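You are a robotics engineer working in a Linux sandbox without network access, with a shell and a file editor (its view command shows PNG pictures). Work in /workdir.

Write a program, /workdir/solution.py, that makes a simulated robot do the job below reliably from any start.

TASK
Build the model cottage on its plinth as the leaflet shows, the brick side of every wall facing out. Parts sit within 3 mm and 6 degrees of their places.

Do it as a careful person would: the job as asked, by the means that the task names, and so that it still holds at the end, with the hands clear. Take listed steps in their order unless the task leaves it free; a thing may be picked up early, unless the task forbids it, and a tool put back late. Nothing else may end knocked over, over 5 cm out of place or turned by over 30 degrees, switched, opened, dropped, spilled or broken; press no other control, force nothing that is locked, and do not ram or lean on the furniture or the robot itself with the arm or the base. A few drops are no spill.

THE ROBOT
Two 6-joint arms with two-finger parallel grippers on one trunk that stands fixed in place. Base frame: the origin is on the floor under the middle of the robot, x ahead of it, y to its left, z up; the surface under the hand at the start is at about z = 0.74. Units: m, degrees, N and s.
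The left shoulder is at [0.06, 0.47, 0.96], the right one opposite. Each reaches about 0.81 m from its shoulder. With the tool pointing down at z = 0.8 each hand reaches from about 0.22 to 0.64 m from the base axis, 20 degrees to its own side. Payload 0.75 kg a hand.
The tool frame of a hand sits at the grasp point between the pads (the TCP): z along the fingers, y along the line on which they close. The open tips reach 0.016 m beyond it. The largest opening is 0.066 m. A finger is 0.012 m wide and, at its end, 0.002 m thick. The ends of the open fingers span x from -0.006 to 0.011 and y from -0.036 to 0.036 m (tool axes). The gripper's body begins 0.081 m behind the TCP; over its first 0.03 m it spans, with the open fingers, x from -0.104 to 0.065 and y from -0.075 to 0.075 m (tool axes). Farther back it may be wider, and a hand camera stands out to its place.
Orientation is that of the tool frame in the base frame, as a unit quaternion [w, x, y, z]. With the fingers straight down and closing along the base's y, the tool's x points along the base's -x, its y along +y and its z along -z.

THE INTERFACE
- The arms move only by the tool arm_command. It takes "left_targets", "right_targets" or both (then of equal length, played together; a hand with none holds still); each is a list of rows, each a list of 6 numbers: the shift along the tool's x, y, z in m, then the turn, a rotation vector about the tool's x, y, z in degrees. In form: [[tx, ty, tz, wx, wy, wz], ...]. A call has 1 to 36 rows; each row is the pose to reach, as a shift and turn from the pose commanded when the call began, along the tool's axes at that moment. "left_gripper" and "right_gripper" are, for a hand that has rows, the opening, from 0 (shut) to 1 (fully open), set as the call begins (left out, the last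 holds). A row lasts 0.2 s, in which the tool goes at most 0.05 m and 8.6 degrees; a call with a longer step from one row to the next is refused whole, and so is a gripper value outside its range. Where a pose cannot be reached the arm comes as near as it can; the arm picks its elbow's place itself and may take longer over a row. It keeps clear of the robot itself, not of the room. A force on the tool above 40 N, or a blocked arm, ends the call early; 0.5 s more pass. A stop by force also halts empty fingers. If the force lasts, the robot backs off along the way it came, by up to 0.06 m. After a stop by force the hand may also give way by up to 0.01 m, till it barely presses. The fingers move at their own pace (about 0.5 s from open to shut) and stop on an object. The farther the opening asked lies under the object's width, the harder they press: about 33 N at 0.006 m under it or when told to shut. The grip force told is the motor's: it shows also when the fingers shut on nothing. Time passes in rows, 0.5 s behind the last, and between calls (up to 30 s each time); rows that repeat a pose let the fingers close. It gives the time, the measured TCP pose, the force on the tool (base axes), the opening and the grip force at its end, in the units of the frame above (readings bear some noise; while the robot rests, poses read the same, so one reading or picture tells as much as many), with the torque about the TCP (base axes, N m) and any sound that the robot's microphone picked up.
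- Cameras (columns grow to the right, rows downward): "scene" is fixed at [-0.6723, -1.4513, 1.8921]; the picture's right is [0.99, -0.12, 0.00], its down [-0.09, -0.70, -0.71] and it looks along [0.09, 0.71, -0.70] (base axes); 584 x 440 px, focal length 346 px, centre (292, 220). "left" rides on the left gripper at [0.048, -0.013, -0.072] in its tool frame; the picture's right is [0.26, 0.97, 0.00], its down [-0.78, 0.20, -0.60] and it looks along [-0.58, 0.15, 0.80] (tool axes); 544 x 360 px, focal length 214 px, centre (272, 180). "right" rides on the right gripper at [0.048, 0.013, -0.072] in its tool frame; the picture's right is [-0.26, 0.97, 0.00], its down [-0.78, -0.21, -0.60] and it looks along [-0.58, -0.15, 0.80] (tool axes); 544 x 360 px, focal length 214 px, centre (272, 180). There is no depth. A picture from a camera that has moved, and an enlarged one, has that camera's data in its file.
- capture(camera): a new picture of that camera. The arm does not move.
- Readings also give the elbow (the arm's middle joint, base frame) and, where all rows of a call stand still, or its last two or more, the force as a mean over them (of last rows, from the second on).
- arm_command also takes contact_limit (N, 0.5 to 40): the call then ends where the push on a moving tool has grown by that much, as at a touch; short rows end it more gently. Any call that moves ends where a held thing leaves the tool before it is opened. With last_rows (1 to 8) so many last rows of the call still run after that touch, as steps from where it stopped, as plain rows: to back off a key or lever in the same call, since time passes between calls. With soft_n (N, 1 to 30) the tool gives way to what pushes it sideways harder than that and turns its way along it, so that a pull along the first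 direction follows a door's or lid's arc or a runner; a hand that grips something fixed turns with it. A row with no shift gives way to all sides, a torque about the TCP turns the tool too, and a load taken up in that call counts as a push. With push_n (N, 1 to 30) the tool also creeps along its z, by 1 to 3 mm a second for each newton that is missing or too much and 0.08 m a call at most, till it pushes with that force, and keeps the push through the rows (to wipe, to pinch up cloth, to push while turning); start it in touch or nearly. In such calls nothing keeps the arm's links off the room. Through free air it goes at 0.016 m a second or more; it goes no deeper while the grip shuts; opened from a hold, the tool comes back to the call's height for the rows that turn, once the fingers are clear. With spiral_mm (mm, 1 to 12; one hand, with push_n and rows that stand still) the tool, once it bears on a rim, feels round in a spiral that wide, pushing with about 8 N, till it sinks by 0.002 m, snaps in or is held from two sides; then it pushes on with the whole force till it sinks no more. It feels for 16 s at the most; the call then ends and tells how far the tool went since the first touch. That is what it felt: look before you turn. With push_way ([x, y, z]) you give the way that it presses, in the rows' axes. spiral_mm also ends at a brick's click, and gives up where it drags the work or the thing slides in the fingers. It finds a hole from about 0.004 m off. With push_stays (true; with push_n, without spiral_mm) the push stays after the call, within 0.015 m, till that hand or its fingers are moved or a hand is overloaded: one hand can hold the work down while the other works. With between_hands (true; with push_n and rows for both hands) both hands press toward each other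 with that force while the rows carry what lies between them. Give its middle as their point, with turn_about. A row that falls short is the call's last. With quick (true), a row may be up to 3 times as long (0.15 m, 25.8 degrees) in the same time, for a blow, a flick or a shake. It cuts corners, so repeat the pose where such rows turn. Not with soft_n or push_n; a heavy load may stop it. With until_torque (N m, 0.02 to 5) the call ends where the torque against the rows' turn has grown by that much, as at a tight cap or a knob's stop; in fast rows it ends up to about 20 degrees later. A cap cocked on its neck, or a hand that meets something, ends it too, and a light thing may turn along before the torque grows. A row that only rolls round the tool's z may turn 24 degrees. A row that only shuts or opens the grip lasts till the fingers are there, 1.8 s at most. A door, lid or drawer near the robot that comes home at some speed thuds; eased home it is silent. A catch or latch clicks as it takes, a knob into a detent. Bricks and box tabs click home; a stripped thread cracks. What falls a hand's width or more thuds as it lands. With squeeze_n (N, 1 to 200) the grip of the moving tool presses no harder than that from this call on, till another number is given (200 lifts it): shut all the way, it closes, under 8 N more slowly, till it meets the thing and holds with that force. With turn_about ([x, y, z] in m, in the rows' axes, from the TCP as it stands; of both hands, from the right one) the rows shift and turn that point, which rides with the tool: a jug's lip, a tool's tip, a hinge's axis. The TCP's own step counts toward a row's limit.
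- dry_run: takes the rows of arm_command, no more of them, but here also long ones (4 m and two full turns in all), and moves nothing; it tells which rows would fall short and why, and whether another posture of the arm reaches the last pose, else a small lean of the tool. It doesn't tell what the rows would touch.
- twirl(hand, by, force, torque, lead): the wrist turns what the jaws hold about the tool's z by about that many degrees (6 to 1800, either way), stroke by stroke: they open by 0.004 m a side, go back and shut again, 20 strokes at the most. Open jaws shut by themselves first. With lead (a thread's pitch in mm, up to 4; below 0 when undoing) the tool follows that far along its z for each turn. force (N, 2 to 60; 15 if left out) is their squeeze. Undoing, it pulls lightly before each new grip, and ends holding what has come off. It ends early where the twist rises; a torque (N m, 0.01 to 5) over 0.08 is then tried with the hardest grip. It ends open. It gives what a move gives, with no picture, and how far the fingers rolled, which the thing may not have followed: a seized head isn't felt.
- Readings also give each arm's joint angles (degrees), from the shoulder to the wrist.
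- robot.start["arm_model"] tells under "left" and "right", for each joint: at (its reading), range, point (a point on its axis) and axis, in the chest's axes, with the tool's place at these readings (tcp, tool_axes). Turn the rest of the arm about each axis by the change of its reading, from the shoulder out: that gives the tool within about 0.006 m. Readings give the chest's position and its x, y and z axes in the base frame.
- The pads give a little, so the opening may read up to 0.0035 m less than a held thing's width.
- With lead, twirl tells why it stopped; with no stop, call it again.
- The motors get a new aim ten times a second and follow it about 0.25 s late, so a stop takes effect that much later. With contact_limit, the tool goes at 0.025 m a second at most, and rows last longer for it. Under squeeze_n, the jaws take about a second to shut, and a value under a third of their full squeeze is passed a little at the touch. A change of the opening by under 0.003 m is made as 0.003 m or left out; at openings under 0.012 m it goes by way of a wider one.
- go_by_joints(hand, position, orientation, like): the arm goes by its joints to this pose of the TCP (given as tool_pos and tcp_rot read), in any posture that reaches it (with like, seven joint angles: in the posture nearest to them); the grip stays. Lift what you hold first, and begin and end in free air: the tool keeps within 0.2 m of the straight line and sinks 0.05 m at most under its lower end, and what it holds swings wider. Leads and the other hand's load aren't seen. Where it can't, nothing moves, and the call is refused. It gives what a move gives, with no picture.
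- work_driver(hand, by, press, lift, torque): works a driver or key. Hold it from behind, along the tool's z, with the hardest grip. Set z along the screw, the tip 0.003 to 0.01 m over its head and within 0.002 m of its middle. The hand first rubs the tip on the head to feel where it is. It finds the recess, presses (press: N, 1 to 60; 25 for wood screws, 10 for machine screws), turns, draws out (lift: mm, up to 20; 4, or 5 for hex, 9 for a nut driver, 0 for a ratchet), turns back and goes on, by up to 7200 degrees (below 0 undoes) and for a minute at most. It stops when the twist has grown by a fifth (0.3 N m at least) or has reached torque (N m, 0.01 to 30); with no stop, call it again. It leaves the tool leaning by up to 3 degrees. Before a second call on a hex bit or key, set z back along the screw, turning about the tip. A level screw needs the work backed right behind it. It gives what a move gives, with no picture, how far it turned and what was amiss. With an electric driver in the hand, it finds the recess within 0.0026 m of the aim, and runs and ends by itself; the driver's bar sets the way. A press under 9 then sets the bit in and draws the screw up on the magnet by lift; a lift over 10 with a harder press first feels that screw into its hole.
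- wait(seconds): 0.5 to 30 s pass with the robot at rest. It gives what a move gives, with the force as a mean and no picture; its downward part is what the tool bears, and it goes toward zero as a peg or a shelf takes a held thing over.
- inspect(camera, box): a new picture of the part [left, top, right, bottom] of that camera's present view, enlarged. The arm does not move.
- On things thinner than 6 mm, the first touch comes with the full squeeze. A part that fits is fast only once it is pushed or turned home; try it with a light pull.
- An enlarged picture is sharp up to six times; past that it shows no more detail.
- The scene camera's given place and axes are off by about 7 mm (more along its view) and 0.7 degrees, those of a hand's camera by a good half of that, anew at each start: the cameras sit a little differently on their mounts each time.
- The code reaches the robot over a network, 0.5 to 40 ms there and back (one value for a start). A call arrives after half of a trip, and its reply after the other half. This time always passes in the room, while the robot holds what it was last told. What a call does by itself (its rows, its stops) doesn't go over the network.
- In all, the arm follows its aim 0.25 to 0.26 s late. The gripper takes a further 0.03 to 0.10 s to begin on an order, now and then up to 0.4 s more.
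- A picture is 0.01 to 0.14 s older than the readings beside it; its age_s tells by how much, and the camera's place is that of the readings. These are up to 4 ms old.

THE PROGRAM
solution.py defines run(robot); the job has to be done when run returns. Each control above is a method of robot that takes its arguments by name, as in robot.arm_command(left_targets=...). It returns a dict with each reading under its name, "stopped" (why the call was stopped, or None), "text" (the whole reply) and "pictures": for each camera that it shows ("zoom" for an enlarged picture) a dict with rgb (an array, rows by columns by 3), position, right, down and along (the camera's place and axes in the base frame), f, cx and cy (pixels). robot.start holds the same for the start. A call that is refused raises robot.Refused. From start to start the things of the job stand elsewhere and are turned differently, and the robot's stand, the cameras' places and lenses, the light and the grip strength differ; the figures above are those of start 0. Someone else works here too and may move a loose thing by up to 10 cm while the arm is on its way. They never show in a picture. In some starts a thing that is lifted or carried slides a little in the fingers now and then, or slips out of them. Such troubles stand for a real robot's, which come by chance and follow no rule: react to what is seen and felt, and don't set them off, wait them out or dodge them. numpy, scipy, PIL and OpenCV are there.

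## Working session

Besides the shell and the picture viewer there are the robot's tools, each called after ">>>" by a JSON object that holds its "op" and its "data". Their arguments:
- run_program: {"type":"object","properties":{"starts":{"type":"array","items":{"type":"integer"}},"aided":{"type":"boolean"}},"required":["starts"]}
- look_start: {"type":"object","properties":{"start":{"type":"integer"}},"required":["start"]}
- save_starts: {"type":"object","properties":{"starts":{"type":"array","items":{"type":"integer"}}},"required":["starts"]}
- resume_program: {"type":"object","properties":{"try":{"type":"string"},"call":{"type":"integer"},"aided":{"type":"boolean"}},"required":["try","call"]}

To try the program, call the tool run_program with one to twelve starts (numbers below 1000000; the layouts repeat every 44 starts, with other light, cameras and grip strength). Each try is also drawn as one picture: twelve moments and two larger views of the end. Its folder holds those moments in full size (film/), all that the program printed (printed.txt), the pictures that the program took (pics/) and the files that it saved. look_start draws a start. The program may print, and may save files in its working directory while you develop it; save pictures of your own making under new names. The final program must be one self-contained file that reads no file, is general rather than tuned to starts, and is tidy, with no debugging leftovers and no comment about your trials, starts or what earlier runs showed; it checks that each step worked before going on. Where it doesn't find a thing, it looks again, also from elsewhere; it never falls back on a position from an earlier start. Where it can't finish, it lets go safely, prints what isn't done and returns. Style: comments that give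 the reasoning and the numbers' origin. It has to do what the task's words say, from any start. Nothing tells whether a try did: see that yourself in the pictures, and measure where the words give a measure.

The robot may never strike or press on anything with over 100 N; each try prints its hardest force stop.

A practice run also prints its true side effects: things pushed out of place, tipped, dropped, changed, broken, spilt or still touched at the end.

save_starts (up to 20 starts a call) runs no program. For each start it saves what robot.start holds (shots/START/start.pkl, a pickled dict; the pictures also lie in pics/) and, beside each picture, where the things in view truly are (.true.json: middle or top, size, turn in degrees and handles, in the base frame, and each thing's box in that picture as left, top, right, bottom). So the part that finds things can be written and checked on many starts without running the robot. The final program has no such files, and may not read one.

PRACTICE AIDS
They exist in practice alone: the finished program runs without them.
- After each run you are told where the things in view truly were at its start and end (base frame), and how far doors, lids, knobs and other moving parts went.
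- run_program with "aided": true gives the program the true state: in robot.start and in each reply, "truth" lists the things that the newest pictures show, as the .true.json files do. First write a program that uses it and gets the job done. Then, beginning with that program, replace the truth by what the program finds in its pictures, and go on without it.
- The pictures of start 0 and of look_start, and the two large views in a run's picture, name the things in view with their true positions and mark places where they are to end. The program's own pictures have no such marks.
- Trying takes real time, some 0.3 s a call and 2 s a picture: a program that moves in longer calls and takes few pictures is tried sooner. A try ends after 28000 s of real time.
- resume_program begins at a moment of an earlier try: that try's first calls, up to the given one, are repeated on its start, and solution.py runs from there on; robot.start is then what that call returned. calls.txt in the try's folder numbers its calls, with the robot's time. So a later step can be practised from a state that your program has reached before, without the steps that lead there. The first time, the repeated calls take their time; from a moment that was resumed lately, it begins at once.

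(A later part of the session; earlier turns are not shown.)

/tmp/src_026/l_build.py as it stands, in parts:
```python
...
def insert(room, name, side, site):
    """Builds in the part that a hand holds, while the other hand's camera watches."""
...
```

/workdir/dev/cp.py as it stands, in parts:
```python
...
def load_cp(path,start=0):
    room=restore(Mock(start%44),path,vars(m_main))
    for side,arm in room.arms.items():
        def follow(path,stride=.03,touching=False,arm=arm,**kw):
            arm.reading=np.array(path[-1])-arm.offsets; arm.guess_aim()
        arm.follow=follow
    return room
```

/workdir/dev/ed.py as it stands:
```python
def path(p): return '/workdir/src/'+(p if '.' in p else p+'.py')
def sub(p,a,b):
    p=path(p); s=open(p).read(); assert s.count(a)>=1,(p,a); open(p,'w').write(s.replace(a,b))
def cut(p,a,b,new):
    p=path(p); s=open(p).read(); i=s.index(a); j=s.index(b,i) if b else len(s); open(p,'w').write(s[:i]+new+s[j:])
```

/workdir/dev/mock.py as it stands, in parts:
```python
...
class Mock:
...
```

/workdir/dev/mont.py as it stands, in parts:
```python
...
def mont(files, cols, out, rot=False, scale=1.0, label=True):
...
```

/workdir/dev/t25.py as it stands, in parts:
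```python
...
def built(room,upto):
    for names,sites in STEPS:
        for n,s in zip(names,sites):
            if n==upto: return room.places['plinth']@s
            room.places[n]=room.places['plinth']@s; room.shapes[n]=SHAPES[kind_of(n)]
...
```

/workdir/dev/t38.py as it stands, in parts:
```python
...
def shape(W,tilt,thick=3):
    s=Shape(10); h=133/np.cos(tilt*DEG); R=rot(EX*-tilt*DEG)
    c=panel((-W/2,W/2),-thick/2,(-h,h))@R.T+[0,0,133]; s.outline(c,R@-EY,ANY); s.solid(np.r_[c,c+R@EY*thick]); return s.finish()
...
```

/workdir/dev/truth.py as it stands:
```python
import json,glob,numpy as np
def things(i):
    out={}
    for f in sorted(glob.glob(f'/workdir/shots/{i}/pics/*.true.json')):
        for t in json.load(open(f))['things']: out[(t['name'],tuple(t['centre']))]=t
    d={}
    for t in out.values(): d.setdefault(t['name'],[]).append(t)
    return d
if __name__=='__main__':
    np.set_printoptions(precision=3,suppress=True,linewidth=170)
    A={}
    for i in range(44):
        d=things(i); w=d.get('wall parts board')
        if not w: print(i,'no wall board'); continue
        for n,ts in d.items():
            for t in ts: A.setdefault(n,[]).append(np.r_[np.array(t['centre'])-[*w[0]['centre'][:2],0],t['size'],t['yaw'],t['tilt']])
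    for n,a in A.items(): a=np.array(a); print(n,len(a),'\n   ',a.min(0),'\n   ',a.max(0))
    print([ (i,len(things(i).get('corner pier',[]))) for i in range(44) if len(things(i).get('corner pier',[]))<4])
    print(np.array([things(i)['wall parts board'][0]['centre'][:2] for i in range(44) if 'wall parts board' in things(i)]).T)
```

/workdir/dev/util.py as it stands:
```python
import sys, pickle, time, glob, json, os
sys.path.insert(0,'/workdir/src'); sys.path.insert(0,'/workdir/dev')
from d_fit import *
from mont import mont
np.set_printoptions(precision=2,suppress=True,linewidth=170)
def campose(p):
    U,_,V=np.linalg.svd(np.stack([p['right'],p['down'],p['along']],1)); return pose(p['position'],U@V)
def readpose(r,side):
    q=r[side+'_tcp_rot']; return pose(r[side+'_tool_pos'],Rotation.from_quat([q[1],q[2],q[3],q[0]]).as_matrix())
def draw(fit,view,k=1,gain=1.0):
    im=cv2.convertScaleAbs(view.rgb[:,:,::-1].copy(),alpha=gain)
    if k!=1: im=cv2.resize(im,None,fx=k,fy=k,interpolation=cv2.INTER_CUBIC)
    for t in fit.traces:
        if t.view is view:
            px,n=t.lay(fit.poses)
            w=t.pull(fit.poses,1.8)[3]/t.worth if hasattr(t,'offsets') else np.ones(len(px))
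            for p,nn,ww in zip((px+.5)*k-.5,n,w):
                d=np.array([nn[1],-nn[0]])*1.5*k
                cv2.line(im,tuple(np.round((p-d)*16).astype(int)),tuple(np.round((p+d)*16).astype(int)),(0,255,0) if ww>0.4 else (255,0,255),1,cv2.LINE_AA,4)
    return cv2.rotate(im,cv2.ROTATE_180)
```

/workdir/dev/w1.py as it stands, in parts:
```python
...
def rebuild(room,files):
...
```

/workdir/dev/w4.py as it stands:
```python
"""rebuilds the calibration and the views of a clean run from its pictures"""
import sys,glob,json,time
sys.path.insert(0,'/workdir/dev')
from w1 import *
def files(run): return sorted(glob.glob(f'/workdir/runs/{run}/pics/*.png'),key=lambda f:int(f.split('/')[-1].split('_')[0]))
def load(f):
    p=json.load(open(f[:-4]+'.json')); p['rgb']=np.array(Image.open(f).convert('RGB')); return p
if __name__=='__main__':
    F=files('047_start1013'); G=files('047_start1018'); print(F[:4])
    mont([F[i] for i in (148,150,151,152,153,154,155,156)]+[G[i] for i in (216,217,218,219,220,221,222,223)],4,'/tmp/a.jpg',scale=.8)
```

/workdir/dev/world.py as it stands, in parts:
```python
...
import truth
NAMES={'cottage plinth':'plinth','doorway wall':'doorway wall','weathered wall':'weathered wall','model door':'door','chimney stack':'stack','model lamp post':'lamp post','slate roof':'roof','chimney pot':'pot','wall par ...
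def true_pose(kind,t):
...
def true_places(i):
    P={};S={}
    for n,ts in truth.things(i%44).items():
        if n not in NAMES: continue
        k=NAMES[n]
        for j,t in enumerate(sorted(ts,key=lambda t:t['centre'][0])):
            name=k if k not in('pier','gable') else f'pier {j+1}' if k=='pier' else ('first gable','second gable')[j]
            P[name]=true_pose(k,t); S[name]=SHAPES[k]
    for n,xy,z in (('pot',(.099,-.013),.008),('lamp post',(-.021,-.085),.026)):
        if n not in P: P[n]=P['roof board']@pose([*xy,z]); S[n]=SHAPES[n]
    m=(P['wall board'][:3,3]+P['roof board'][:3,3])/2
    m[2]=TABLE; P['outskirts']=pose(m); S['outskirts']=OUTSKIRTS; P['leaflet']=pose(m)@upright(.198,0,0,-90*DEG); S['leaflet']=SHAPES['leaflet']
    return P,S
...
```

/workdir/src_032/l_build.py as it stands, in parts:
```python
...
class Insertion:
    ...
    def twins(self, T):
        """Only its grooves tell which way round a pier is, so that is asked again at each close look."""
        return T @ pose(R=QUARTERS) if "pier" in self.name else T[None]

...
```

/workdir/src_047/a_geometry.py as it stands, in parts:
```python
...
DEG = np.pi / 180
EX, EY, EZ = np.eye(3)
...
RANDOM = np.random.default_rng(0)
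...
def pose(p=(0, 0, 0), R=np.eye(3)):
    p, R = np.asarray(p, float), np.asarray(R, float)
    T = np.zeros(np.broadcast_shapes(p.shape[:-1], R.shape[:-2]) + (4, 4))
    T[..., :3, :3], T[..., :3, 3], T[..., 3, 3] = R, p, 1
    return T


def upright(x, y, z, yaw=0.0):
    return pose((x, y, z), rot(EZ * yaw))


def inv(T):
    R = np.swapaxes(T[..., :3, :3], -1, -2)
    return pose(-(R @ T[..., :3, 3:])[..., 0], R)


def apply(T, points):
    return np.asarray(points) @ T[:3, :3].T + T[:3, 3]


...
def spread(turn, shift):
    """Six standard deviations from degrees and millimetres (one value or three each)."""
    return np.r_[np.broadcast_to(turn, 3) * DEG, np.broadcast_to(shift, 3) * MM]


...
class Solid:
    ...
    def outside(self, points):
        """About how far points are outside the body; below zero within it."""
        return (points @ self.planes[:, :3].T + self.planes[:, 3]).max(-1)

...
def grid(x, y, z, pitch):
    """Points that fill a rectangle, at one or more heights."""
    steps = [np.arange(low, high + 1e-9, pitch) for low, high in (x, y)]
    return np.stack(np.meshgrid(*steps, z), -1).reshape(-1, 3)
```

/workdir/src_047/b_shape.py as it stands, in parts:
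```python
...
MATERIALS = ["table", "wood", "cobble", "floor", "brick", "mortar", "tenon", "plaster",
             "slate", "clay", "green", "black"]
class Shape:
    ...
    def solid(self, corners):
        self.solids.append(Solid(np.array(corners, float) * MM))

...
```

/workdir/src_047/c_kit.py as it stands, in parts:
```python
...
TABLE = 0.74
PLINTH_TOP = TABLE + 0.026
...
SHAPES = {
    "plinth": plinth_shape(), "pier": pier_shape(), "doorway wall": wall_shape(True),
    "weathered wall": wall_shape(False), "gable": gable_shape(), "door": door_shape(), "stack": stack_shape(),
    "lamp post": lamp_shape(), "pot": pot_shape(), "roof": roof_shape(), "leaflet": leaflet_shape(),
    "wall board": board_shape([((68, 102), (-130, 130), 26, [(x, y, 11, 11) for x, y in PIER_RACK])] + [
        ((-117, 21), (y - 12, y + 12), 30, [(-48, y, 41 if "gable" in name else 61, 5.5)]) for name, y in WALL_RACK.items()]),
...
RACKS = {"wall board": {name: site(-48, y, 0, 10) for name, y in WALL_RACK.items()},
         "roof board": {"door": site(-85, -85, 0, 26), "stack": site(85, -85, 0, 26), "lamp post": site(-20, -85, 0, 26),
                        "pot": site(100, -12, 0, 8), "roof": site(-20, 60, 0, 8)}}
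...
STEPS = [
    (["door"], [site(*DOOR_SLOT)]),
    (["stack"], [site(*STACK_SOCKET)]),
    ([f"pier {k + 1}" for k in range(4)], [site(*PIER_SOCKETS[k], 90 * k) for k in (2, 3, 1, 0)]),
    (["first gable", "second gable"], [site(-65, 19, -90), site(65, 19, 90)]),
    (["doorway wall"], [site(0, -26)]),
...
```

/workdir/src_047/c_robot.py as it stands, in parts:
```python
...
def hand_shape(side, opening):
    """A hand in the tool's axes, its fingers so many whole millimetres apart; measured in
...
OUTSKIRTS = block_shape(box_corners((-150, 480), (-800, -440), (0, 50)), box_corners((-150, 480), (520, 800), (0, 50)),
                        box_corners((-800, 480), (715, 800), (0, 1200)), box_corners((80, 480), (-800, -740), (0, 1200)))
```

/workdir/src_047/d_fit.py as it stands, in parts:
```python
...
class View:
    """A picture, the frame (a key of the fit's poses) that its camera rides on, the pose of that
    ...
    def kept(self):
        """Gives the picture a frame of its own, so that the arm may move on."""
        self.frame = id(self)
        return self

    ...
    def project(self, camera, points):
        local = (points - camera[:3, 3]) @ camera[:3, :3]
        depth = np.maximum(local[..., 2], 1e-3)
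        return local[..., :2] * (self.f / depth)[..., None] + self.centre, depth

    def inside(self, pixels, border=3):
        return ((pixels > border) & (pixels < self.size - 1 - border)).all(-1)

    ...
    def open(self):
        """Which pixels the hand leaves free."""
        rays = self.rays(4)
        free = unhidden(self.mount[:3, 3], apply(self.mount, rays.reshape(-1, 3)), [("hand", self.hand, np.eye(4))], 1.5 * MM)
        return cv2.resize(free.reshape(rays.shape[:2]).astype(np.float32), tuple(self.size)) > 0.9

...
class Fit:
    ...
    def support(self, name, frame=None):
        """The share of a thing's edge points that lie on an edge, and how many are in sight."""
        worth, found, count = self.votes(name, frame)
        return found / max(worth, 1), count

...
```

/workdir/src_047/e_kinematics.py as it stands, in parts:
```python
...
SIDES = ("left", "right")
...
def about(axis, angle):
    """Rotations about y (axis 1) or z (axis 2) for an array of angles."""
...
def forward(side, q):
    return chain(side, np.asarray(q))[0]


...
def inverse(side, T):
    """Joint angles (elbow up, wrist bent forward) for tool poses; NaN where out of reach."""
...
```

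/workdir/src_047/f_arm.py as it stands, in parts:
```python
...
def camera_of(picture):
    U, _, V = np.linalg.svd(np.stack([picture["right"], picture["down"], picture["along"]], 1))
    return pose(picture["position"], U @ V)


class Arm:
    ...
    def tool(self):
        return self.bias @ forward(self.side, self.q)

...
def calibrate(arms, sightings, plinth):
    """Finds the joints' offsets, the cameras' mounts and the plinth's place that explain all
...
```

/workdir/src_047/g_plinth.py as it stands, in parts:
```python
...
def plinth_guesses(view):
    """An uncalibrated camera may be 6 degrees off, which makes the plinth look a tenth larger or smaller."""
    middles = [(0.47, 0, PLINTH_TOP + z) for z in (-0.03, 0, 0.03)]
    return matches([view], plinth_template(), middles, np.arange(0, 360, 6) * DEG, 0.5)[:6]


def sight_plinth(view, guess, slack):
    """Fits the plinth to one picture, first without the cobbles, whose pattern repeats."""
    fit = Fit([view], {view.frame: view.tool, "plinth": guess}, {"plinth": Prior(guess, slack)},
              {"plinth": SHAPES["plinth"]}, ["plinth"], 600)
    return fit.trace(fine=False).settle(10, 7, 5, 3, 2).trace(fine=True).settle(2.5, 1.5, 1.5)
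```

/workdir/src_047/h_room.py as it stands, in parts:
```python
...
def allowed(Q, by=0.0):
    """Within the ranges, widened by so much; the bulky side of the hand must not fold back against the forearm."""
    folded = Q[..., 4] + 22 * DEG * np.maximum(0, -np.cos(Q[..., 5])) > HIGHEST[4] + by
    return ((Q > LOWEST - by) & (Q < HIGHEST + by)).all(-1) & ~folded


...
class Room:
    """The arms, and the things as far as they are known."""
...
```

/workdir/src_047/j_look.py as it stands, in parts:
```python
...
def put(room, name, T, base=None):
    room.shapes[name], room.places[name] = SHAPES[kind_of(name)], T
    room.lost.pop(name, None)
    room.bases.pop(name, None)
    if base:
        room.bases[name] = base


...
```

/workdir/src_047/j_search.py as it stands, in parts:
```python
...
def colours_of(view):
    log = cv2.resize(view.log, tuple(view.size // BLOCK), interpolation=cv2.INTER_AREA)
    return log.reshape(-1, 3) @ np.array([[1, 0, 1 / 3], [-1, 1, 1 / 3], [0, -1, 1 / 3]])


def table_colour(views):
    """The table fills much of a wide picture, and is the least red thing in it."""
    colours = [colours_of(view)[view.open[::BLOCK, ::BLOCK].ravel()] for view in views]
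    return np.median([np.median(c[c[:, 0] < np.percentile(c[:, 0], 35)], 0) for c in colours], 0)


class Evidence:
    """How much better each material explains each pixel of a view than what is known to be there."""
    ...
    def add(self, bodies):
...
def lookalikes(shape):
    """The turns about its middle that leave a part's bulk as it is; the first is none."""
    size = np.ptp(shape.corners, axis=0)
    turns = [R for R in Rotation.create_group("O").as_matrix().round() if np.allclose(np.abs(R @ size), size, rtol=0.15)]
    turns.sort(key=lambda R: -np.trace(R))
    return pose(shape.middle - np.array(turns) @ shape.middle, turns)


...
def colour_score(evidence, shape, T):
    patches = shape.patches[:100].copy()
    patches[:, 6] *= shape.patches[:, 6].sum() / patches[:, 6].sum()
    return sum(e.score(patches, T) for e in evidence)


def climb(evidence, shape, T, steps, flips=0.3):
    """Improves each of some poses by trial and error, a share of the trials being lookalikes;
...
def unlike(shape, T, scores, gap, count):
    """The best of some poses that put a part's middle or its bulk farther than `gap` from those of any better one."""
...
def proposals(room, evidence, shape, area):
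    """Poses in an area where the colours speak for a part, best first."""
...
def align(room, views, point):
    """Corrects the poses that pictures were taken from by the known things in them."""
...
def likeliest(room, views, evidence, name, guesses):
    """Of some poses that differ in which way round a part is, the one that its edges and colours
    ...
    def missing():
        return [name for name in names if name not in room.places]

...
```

View /tmp/a.jpg

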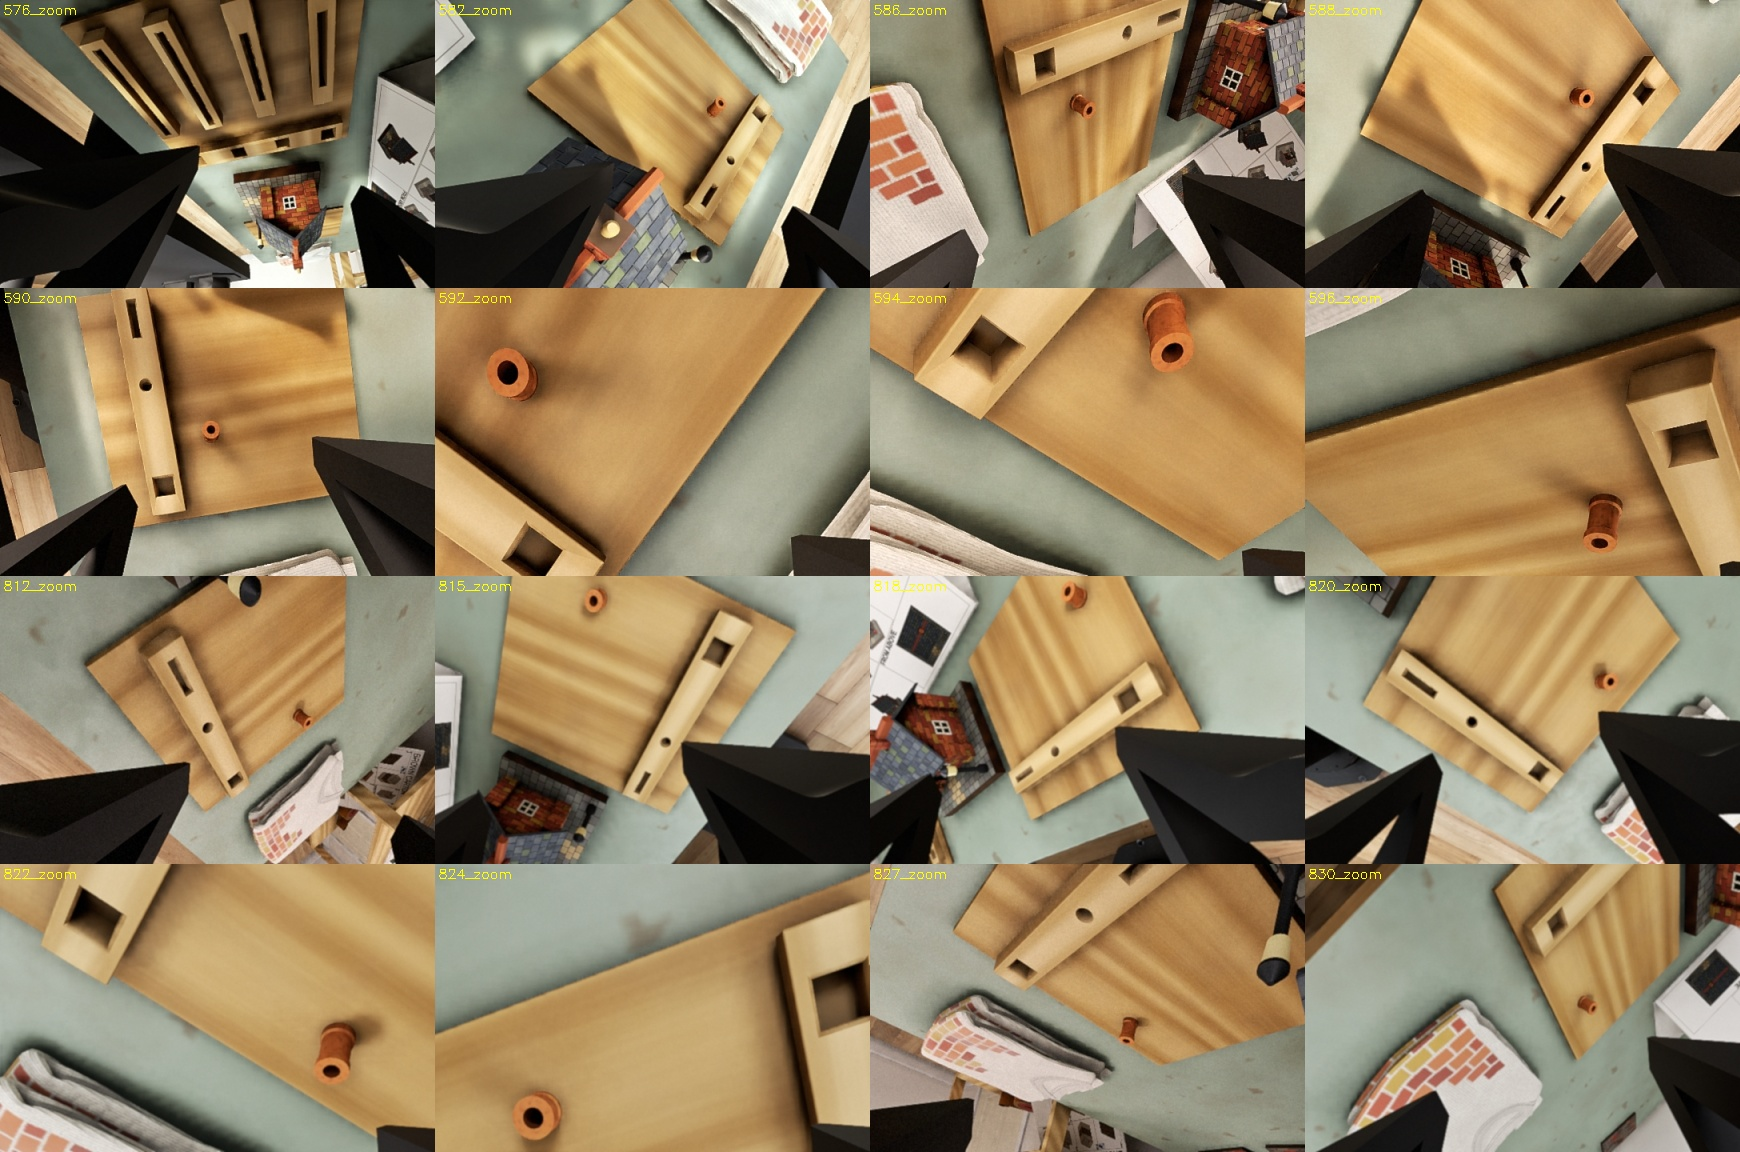

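```bash
cd /workdir; cat > dev/w5.py <<'E'
from w4 import *
from world import true_pose
def make(run,start,P,boards,idx):
    F=files(run); robot=Mock(start%44); robot.start=dict(robot.start); room=Room(robot)
    for f,side in ((F[1],'left'),(F[2],'right')):
        p=load(f); arm=room.arms[side]; arm.f=p['f']
    # the told mount is the same at each start but for its error, which the calibration takes up
    plinth=upright(*P[:2],PLINTH_TOP,P[2]*DEG); sightings=[]; top=None
    for k,f in enumerate(F[3:19]):
        p=load(f); best=None
        for side in (['left'] if k<7 else SIDES if k<10 else ['right']):
            arm=room.arms[side]; q=inverse(side,camera_of(p)@inv(arm.told_mount))
            if not np.isfinite(q).all() or not allowed(q,12*DEG): continue
            v=View(p,side,forward(side,q+arm.offsets),arm.mount,hand_shape(side,66))
            fits=[sight_plinth(v,plinth,spread(3,15))]
            if fits[0].support('plinth')[0]<.62: fits+=[sight_plinth(v,g,spread(5,25)) for g in plinth_guesses(v)]
            fit=max(fits,key=lambda f:f.support('plinth')[0]); s=fit.support('plinth')[0]
            if s>.58 and (best is None or side==('left' if k<8 else 'right')): best=(side,q,inv(v.tool@v.mount)@fit.poses['plinth'],fit.cov)
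        if best: sightings.append(best); plinth,mis=calibrate(room.arms,sightings,plinth)
    print([s[0][0] for s in sightings],mis.round(1),plinth[:3,3],flush=True)
    put(room,'plinth',plinth); shift=plinth[:2,3]-P[:2]
    for b,(x,y,a) in boards.items(): put(room,b,upright(x+shift[0],y+shift[1],TABLE,a*DEG))
    room.shapes['outskirts']=OUTSKIRTS; room.places['outskirts']=pose(np.mean([room.places[b][:3,3] for b in RACKS],0))
    put(room,'leaflet',room.places['outskirts']@upright(.198,0,0,-90*DEG))
    for names,sites in STEPS[:-1]:
        for n,s in zip(names,sites): put(room,n,plinth@s,'plinth'); room.built[n]=s
    out={}
    for i in idx:
        v=rebuild(room,[F[i]])
        if v: out[i]=(load(F[i]),v[0].tool,v[0].mount)
    d={k:v for k,v in room.__dict__.items() if k not in('robot','arms','shapes')}
    pickle.dump(((d,{s:{k:v for k,v in a.__dict__.items() if k!='robot'} for s,a in room.arms.items()},list(room.shapes))),open(f'/workdir/dev/pot{start}.pkl','wb'))
    pickle.dump(out,open(f'/workdir/dev/potviews{start}.pkl','wb'))
if sys.argv[1]=='a': make('047_start1013',1013,np.array([.411,-.049,-94]),{'wall board':(.41,.235,-90),'roof board':(.422,-.315,-91)},range(157,166))
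else: make('047_start1018',1018,np.array([.542,-.107,-90.5]),{'wall board':(.51,.185,-90),'roof board':(.51,-.355,-90)},list(range(222,232)))
E
cd dev; export OMP_NUM_THREADS=1; time (python w5.py a > /tmp/a.txt 2>&1 & python w5.py b > /tmp/b.txt 2>&1; wait); cat /tmp/a.txt /tmp/b.txt
```

```text
['l', 'l', 'l', 'l', 'l', 'l', 'l', 'l', 'r', 'r', 'r', 'r', 'r', 'r', 'r', 'r'] [0.7 0.9 1.4 0.6 0.6 1.1 0.9 1.5 1.  1.5 0.9 0.7 0.7 1.6 0.7 0.5] [ 0.41 -0.05  0.77]
599_zoom.png left 0.59
602_zoom.png right 0.67
604_zoom.png right 0.67
606_zoom.png right 0.68
609_zoom.png right 0.58
613_zoom.png left 0.63
616_zoom.png right 0.64
618_zoom.png right 0.64
620_zoom.png right 0.64
['l', 'l', 'l', 'l', 'l', 'l', 'l', 'l', 'r', 'r', 'r', 'r', 'r', 'r', 'r'] [0.7 0.9 0.8 1.3 0.7 0.4 0.4 0.8 0.6 1.1 0.7 1.1 1.8 0.8 0.9] [ 0.54 -0.11  0.77]
827_zoom.png left 0.58
830_zoom.png right 0.59
832_zoom.png right 0.61
834_zoom.png right 0.62
837_zoom.png right 0.56
840_zoom.png right 0.54
842_zoom.png right 0.52
844_zoom.png right 0.62
847_zoom.png left 0.57
849_zoom.png left 0.65
real	0m20.380s
user	0m27.917s
sys	0m0.277s
```

```bash
cd /workdir; cat > dev/w6.py <<'E'
from w4 import *
import j_search
def setup(start):
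    room=load_cp(f'/workdir/dev/pot{start}.pkl',start); V={}
    for i,(p,tool,mount) in pickle.load(open(f'/workdir/dev/potviews{start}.pkl','rb')).items():
        V[i]=View(p,'x',tool,mount,hand_shape('left' if mount[1,3]<0 else 'right',66)).kept()
    return room,V
if __name__=='__main__':
    start=int(sys.argv[1]); room,V=setup(start); I=sorted(V); pot=np.array({1013:(.395,-.35,.76),1018:(.558,-.434,.76)}[start])
    old=room.places['roof board']@RACKS['roof board']['pot']
    views=align(room,[V[i] for i in I[:6]],old[:3,3]); table=table_colour(views); shape=SHAPES['pot']; print(table)
    ev=[Evidence(room,v,table) for v in views]; k=MATERIALS.index('clay')
    mont([v.rgb[...,::-1] for v in views]+[cv2.resize(cv2.applyColorMap(np.uint8((e.odds[:,k].reshape(e.size[::-1])+3)*42),cv2.COLORMAP_JET),(544,360)) for e in ev],6,f'/tmp/o{start}.jpg',scale=.55)
    T=pose(pot-shape.middle); print('true',[round(colour_score([e],shape,T[None])[0],1) for e in ev])
    for v in views:
        px=v.project(v.tool@v.mount,np.array([pot,pot+[.0,.035,-.012]]))[0]; c=colours_of(v).reshape(*(v.size//2)[::-1],3)
        print([np.median(c[max(j-1,0):j+2,max(i-1,0):i+2].reshape(-1,3),0)-table for i,j in (px/2).astype(int)])
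    for rep in range(2):
        P=proposals(room,ev,shape,old[:2,3][:,None]+[-.16,.16])
        print([(apply(T,shape.middle),round(T[2,2],2)) for T in P],colour_score(ev,shape,P))
    j_search.note=print
    T=likeliest(room,views,ev,'pot',T@lookalikes(shape)); print(T)
    if start==1013:
        close=[V[i] for i in I[6:]]
        for rep in range(3):
            R=likeliest(room,close,[Evidence(room,v,table) for v in close],'pot',T[0]@lookalikes(shape)); print(R[0][2,2],R[1])
E
cd dev; export OMP_NUM_THREADS=1; time (python w6.py 1013 > /tmp/a.txt 2>&1 & python w6.py 1018 > /tmp/b.txt 2>&1; wait); cat /tmp/a.txt /tmp/b.txt; python mont.py 1 /tmp/o.jpg /tmp/o1013.jpg /tmp/o1018.jpg
```

```text
[-0.01  0.12  5.1 ]
true [1.0, -2.1, -1.9, -0.4, 0.1, -3.3]
[array([ 0.57,  0.51, -0.48]), array([ 0.26,  0.36, -0.26])]
[array([ 0.71,  0.62, -1.03]), array([ 0.4 ,  0.4 , -0.17])]
[array([ 0.48,  0.38, -0.16]), array([ 0.28,  0.33, -0.11])]
[array([ 0.52,  0.41, -0.31]), array([ 0.28,  0.39, -0.18])]
[array([ 0.56,  0.4 , -0.32]), array([ 0.32,  0.37, -0.2 ])]
[array([ 0.54,  0.49, -0.6 ]), array([ 0.24,  0.33, -0.14])]
[(array([ 0.34, -0.56,  0.77]), -0.23), (array([ 0.35, -0.56,  0.78]), 0.48), (array([ 0.33, -0.55,  0.77]), -0.25), (array([ 0.35, -0.55,  0.78]), 0.35)] [16.97 16.73 16.15 16.06]
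[(array([ 0.34, -0.56,  0.77]), -0.32), (array([ 0.33, -0.54,  0.78]), -0.21), (array([ 0.37, -0.56,  0.77]), -0.32), (array([ 0.36, -0.57,  0.77]), 0.45)] [17.09 16.88 15.72 15.39]
  likeliest pot [ 0.39 -0.35  0.77] 486 ['0.59/5', '0.57/4', '0.64/2', '0.44/4']
(array([[ 0.21,  0.98,  0.02,  0.39],
       [ 0.98, -0.21,  0.01, -0.35],
       [ 0.02,  0.01, -1.  ,  0.77],
       [ 0.  ,  0.  ,  0.  ,  1.  ]]), 0.047830405303648904)
  likeliest pot [ 0.39 -0.34  0.77] 226 ['0.59/4', '0.60/4', '0.59/3', '0.55/3']
-0.9935700765097997 0.0026426992874668542
  likeliest pot [ 0.4  -0.35  0.74] 219 ['0.66/3', '0.59/4', '0.59/4', '0.59/4']
0.9977276344636724 0.018451060541675002
  likeliest pot [ 0.4  -0.35  0.74] 207 ['0.67/3', '0.66/3', '0.60/4', '0.60/4']
0.9994587667290513 0.027500614729126904
[-0.05  0.1   5.13]
true [-5.5, -0.8, -2.5, -4.9, -4.0, -5.3]
[array([ 0.33,  0.34, -0.28]), array([ 0.36,  0.43, -0.29])]
[array([ 0.67,  0.52, -0.68]), array([ 0.32,  0.45, -0.28])]
[array([ 0.7 ,  0.49, -1.15]), array([ 0.33,  0.43, -0.3 ])]
[array([ 0.44,  0.42, -0.24]), array([ 0.32,  0.44, -0.2 ])]
[array([ 0.37,  0.37, -0.57]), array([ 0.07, -0.01,  0.14])]
[array([ 0.4 ,  0.37, -0.62]), array([ 0.31,  0.4 , -0.25])]
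[(array([ 0.43, -0.61,  0.78]), 0.53), (array([ 0.43, -0.61,  0.79]), 0.59), (array([ 0.43, -0.62,  0.78]), 0.27), (array([ 0.44, -0.61,  0.78]), 0.34)] [15.77 15.04 14.9  13.77]
[(array([ 0.44, -0.62,  0.77]), -0.07), (array([ 0.43, -0.62,  0.78]), 0.32), (array([ 0.44, -0.61,  0.78]), 0.35), (array([ 0.43, -0.61,  0.78]), 0.24)] [15.65 15.31 14.74 14.22]
  likeliest pot [ 0.55 -0.44  0.77] 495 ['0.57/4', '0.55/3', '0.54/2', '0.55/1']
(array([[ 0.29,  0.96, -0.06,  0.55],
       [ 0.96, -0.29,  0.01, -0.44],
       [-0.01, -0.06, -1.  ,  0.77],
       [ 0.  ,  0.  ,  0.  ,  1.  ]]), 0.04316236913563254)
real	0m30.187s
user	0m46.261s
sys	0m1.278s
```

View /tmp/o.jpg

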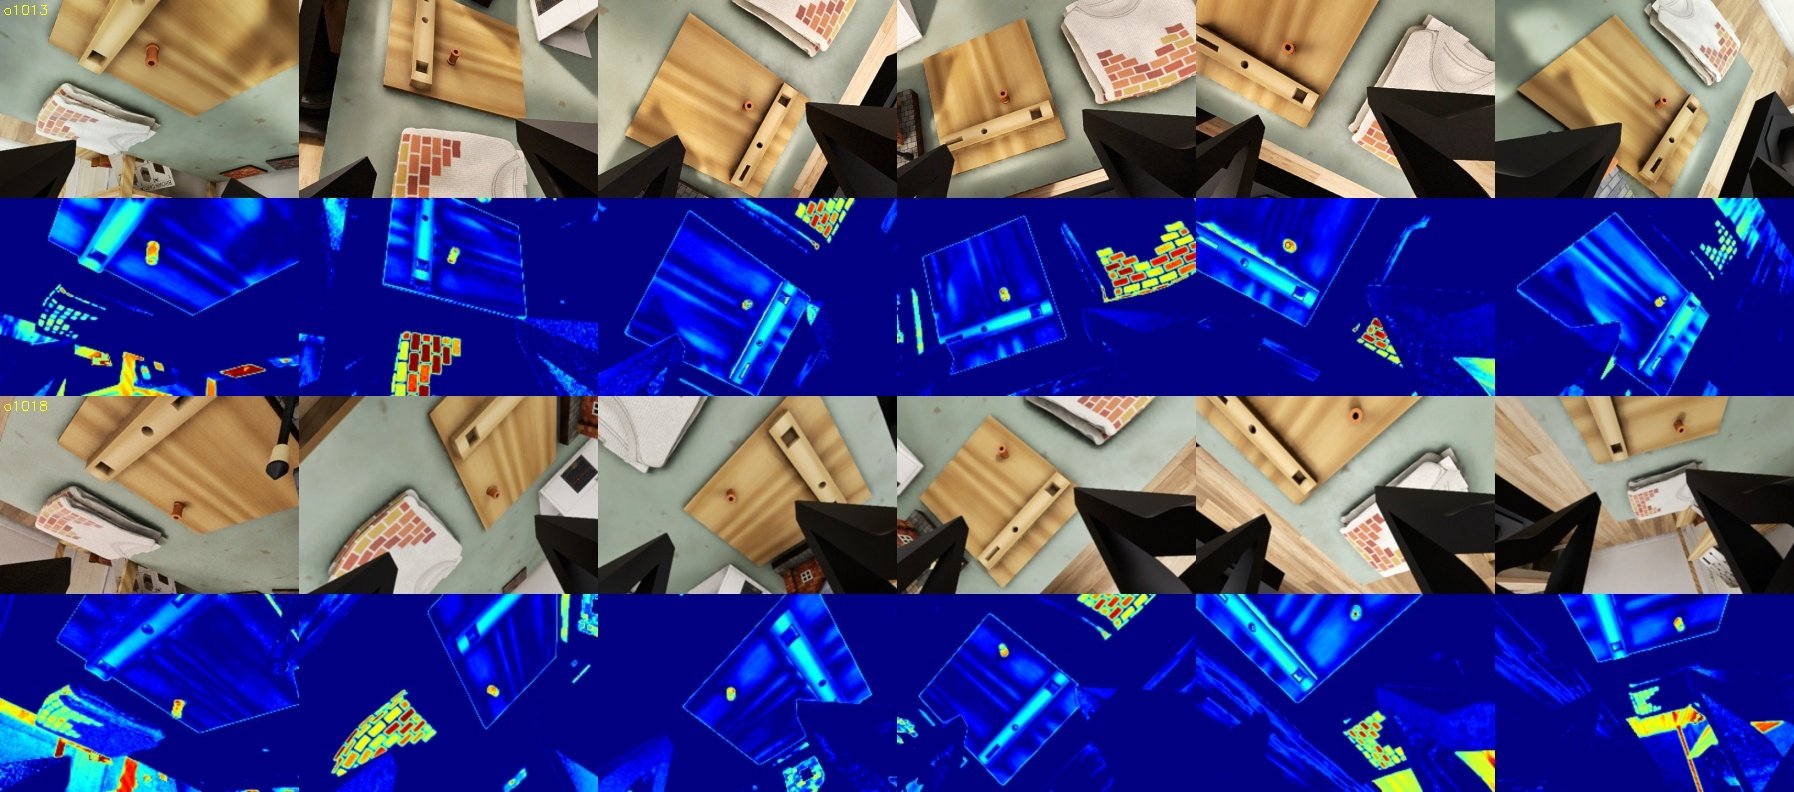

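```bash
cd /workdir; python - <<'E'
import sys; sys.path.insert(0,'/workdir/dev')
from ed import sub,cut
sub('j_search','(0.63, 0.33, -0.45)','(0.62, 0.42, -0.55)')
sub('j_search','''def buried(room, shape, T):
    """For each pose, whether a part would lie too far within other things. Shaded wood looks like brick, so
    such poses can score well. A wall in its rack has 28 % of its faces in the slot."""''','''def outlying(room, points):
    """Which points lie over the other things beyond the boards, whose prints may look like the kit."""
    local = apply(inv(room.places["outskirts"]), points) * [1, 1, 0] + 0.01 * EZ
    return np.any([solid.outside(local) < 0 for solid in OUTSKIRTS.solids], 0)


def buried(room, shape, T):
    """For each pose, whether a part would lie too far within other things. Shaded wood looks like brick, so
    such poses can score well. A wall in its rack has 28 % of its faces in the slot."""''')
sub('j_search','    return inside.mean(1) > 0.45\n','    return (inside.mean(1) > 0.45) | outlying(room, points.mean(1))\n')
sub('j_search','''    spots, odds = grid(*area, TABLE + np.arange(0.005, 0.12, 0.008), 0.007), 0
''','''    spots = grid(*area, TABLE + np.arange(0.005, 0.12, 0.008), 0.007)
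    odds = -1e3 * outlying(room, spots)
''')
sub('j_search','''def tour(room''','''def moved_poses(room, evidence, shape, last):
    """Where the colours speak for a part that someone has moved, by 0.1 m at most: it stands or lies as before."""
    n = 10000
    spots = apply(last, shape.middle) + RANDOM.uniform(-0.11, 0.11, (n, 3)) * [1, 1, 0]
    T = pose(spots, about(2, RANDOM.uniform(0, 2 * np.pi, n)) @ last[:3, :3]) @ pose(-shape.middle)
    T = unlike(shape, T, colour_score(evidence, shape, T) - 1e3 * buried(room, shape, T), 0.01, 20)
    T, scores = climb(evidence, shape, T, np.geomspace(0.5, 0.15, 10), flips=0)
    return list(unlike(shape, T, scores - 1e3 * buried(room, shape, T), 0.02, 2))


def tour(room''')
sub('j_search','''first upright at the poses
    `hints`. Tells''','''first the same way up
    at the poses `hints` and round where they last were. Tells''')
sub('j_search','''            put(room, name, T)
            if turns is twins:
                room.unsure.add(name)
''','''            if name == "pot" and abs(T[2, 2]) > 0.9:        # its ends look too much alike to tell it from upright
                T = max(T @ twins, key=lambda twin: twin[2, 2])
            elif turns is twins:
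                room.unsure.add(name)
            put(room, name, T)
''')
sub('j_search','''        for T in hints:
''','''        lasts = [T for T in map(room.lost.get, missing()) if T is not None and np.abs(T[:2, 3] - middle[:2]).max() < reach / 2]
        for T in hints + [T for last in lasts for T in moved_poses(room, evidence, shape, last)]:
''')
E
cat > dev/w7.py <<'E'
from w6 import *
start=int(sys.argv[1]); room,V=setup(start); I=sorted(V)
name='roof' if start==262 else 'pot'; shape=SHAPES[name]
old=room.places['roof board']@RACKS['roof board'][name]; j_search.note=print; j_search.note_views=lambda f:0
views=align(room,[V[i] for i in I[:6]],old[:3,3]); table=table_colour(views)
ev=[Evidence(room,v,table) for v in views]; twins=lookalikes(shape); up=twins[twins[:,2,2]>.9]
for rep in range(3):
    t=time.time(); P=np.array(moved_poses(room,ev,shape,old))
    print('moved',round(time.time()-t,1),[(apply(T,shape.middle)*1000,round(T[2,2],2)) for T in P],colour_score(ev,shape,P))
    T=likeliest(room,views,ev,name,P[0]@up)[0]; print(None if T is None else (apply(T,shape.middle)*1000,T[2,2]))
    if len(I)==9 and T is not None:
        close=[V[i] for i in I[6:]]; T=likeliest(room,close,[Evidence(room,v,table) for v in close],name,T@up)[0]; print(' close',None if T is None else (apply(T,shape.middle)*1000,T[2,2]))
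P=proposals(room,ev,shape,old[:2,3][:,None]+[-.16,.16])
print('any',[(apply(T,shape.middle),round(T[2,2],2)) for T in P],colour_score(ev,shape,P))
E
cd dev; export OMP_NUM_THREADS=1; time (python w7.py 1013 > /tmp/a.txt 2>&1 & python w7.py 1018 > /tmp/b.txt 2>&1; wait); cat /tmp/a.txt /tmp/b.txt
```

```text
moved 1.7 [(array([ 392.85, -346.83,  760.17]), 1.0), (array([ 335.57, -367.96,  755.2 ]), 0.81)] [21.29 -6.36]
  likeliest pot [ 0.39 -0.35  0.75] 441 ['0.64/19', '0.64/19', '0.64/18', '0.64/18']
(array([ 391.93, -346.03,  760.45]), 0.9998942605346515)
  likeliest pot [ 0.39 -0.35  0.75] 221 ['0.66/15', '0.66/13', '0.64/12', '0.61/11']
 close (array([ 394.25, -346.1 ,  757.57]), 0.9988117080914635)
moved 1.7 [(array([ 393.41, -346.13,  758.43]), 0.97), (array([ 333.72, -367.3 ,  753.53]), 0.98)] [22.8  -7.21]
  likeliest pot [ 0.39 -0.35  0.75] 458 ['0.64/21', '0.64/21', '0.63/20', '0.63/20']
(array([ 391.94, -346.61,  760.27]), 0.9996412215043964)
  likeliest pot [ 0.4  -0.35  0.75] 218 ['0.67/14', '0.66/14', '0.66/12', '0.65/11']
 close (array([ 395.41, -346.29,  757.26]), 0.9991281415186407)
moved 1.7 [(array([ 392.58, -346.97,  758.99]), 0.99), (array([ 331.22, -350.46,  755.17]), 0.67)] [24.4  -5.52]
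  likeliest pot [ 0.39 -0.35  0.75] 448 ['0.64/21', '0.64/21', '0.64/20', '0.64/20']
(array([ 392.03, -346.37,  760.33]), 0.9999434963881704)
  likeliest pot [ 0.39 -0.35  0.75] 202 ['0.66/16', '0.67/14', '0.67/14', '0.66/13']
 close (array([ 394.62, -345.67,  758.16]), 0.9999775374536218)
any [(array([ 0.39, -0.35,  0.75]), 1.0), (array([ 0.4 , -0.34,  0.76]), -0.88), (array([ 0.56, -0.47,  0.8 ]), -0.39), (array([ 0.26, -0.22,  0.86]), -0.71)] [27.5  22.29 -0.01 -0.02]
moved 1.9 [(array([ 552.39, -440.13,  759.8 ]), 1.0), (array([ 421.45, -405.76,  755.38]), 0.82)] [20.97 -8.49]
  likeliest pot [ 0.55 -0.44  0.75] 461 ['0.55/18', '0.55/18', '0.55/18', '0.55/18']
(array([ 551.29, -439.79,  760.27]), 0.9999882379456368)
moved 1.8 [(array([ 552.78, -440.9 ,  753.9 ]), 1.0), (array([ 418.97, -419.99,  755.07]), 0.73)] [22.09 -7.49]
  likeliest pot [ 0.55 -0.44  0.75] 445 ['0.54/18', '0.54/17', '0.53/18', '0.48/19']
(array([ 551.37, -439.56,  759.55]), 0.9995915919357418)
moved 1.6 [(array([ 552.28, -440.25,  753.98]), 0.98), (array([ 417.02, -413.16,  753.9 ]), 0.97)] [20.08 -9.32]
  likeliest pot [ 0.55 -0.44  0.75] 416 ['0.52/19', '0.50/20', '0.49/21', '0.49/20']
(array([ 551.54, -440.16,  759.76]), 0.9991378666751339)
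any [(array([ 0.55, -0.44,  0.76]), -1.0), (array([ 0.32, -0.45,  0.88]), -0.73), (array([ 0.29, -0.49,  0.86]), 0.87), (array([ 0.31, -0.27,  0.85]), -0.72)] [29.07  0.4   0.    0.  ]
real	0m38.277s
user	1m12.055s
sys	0m2.359s
```

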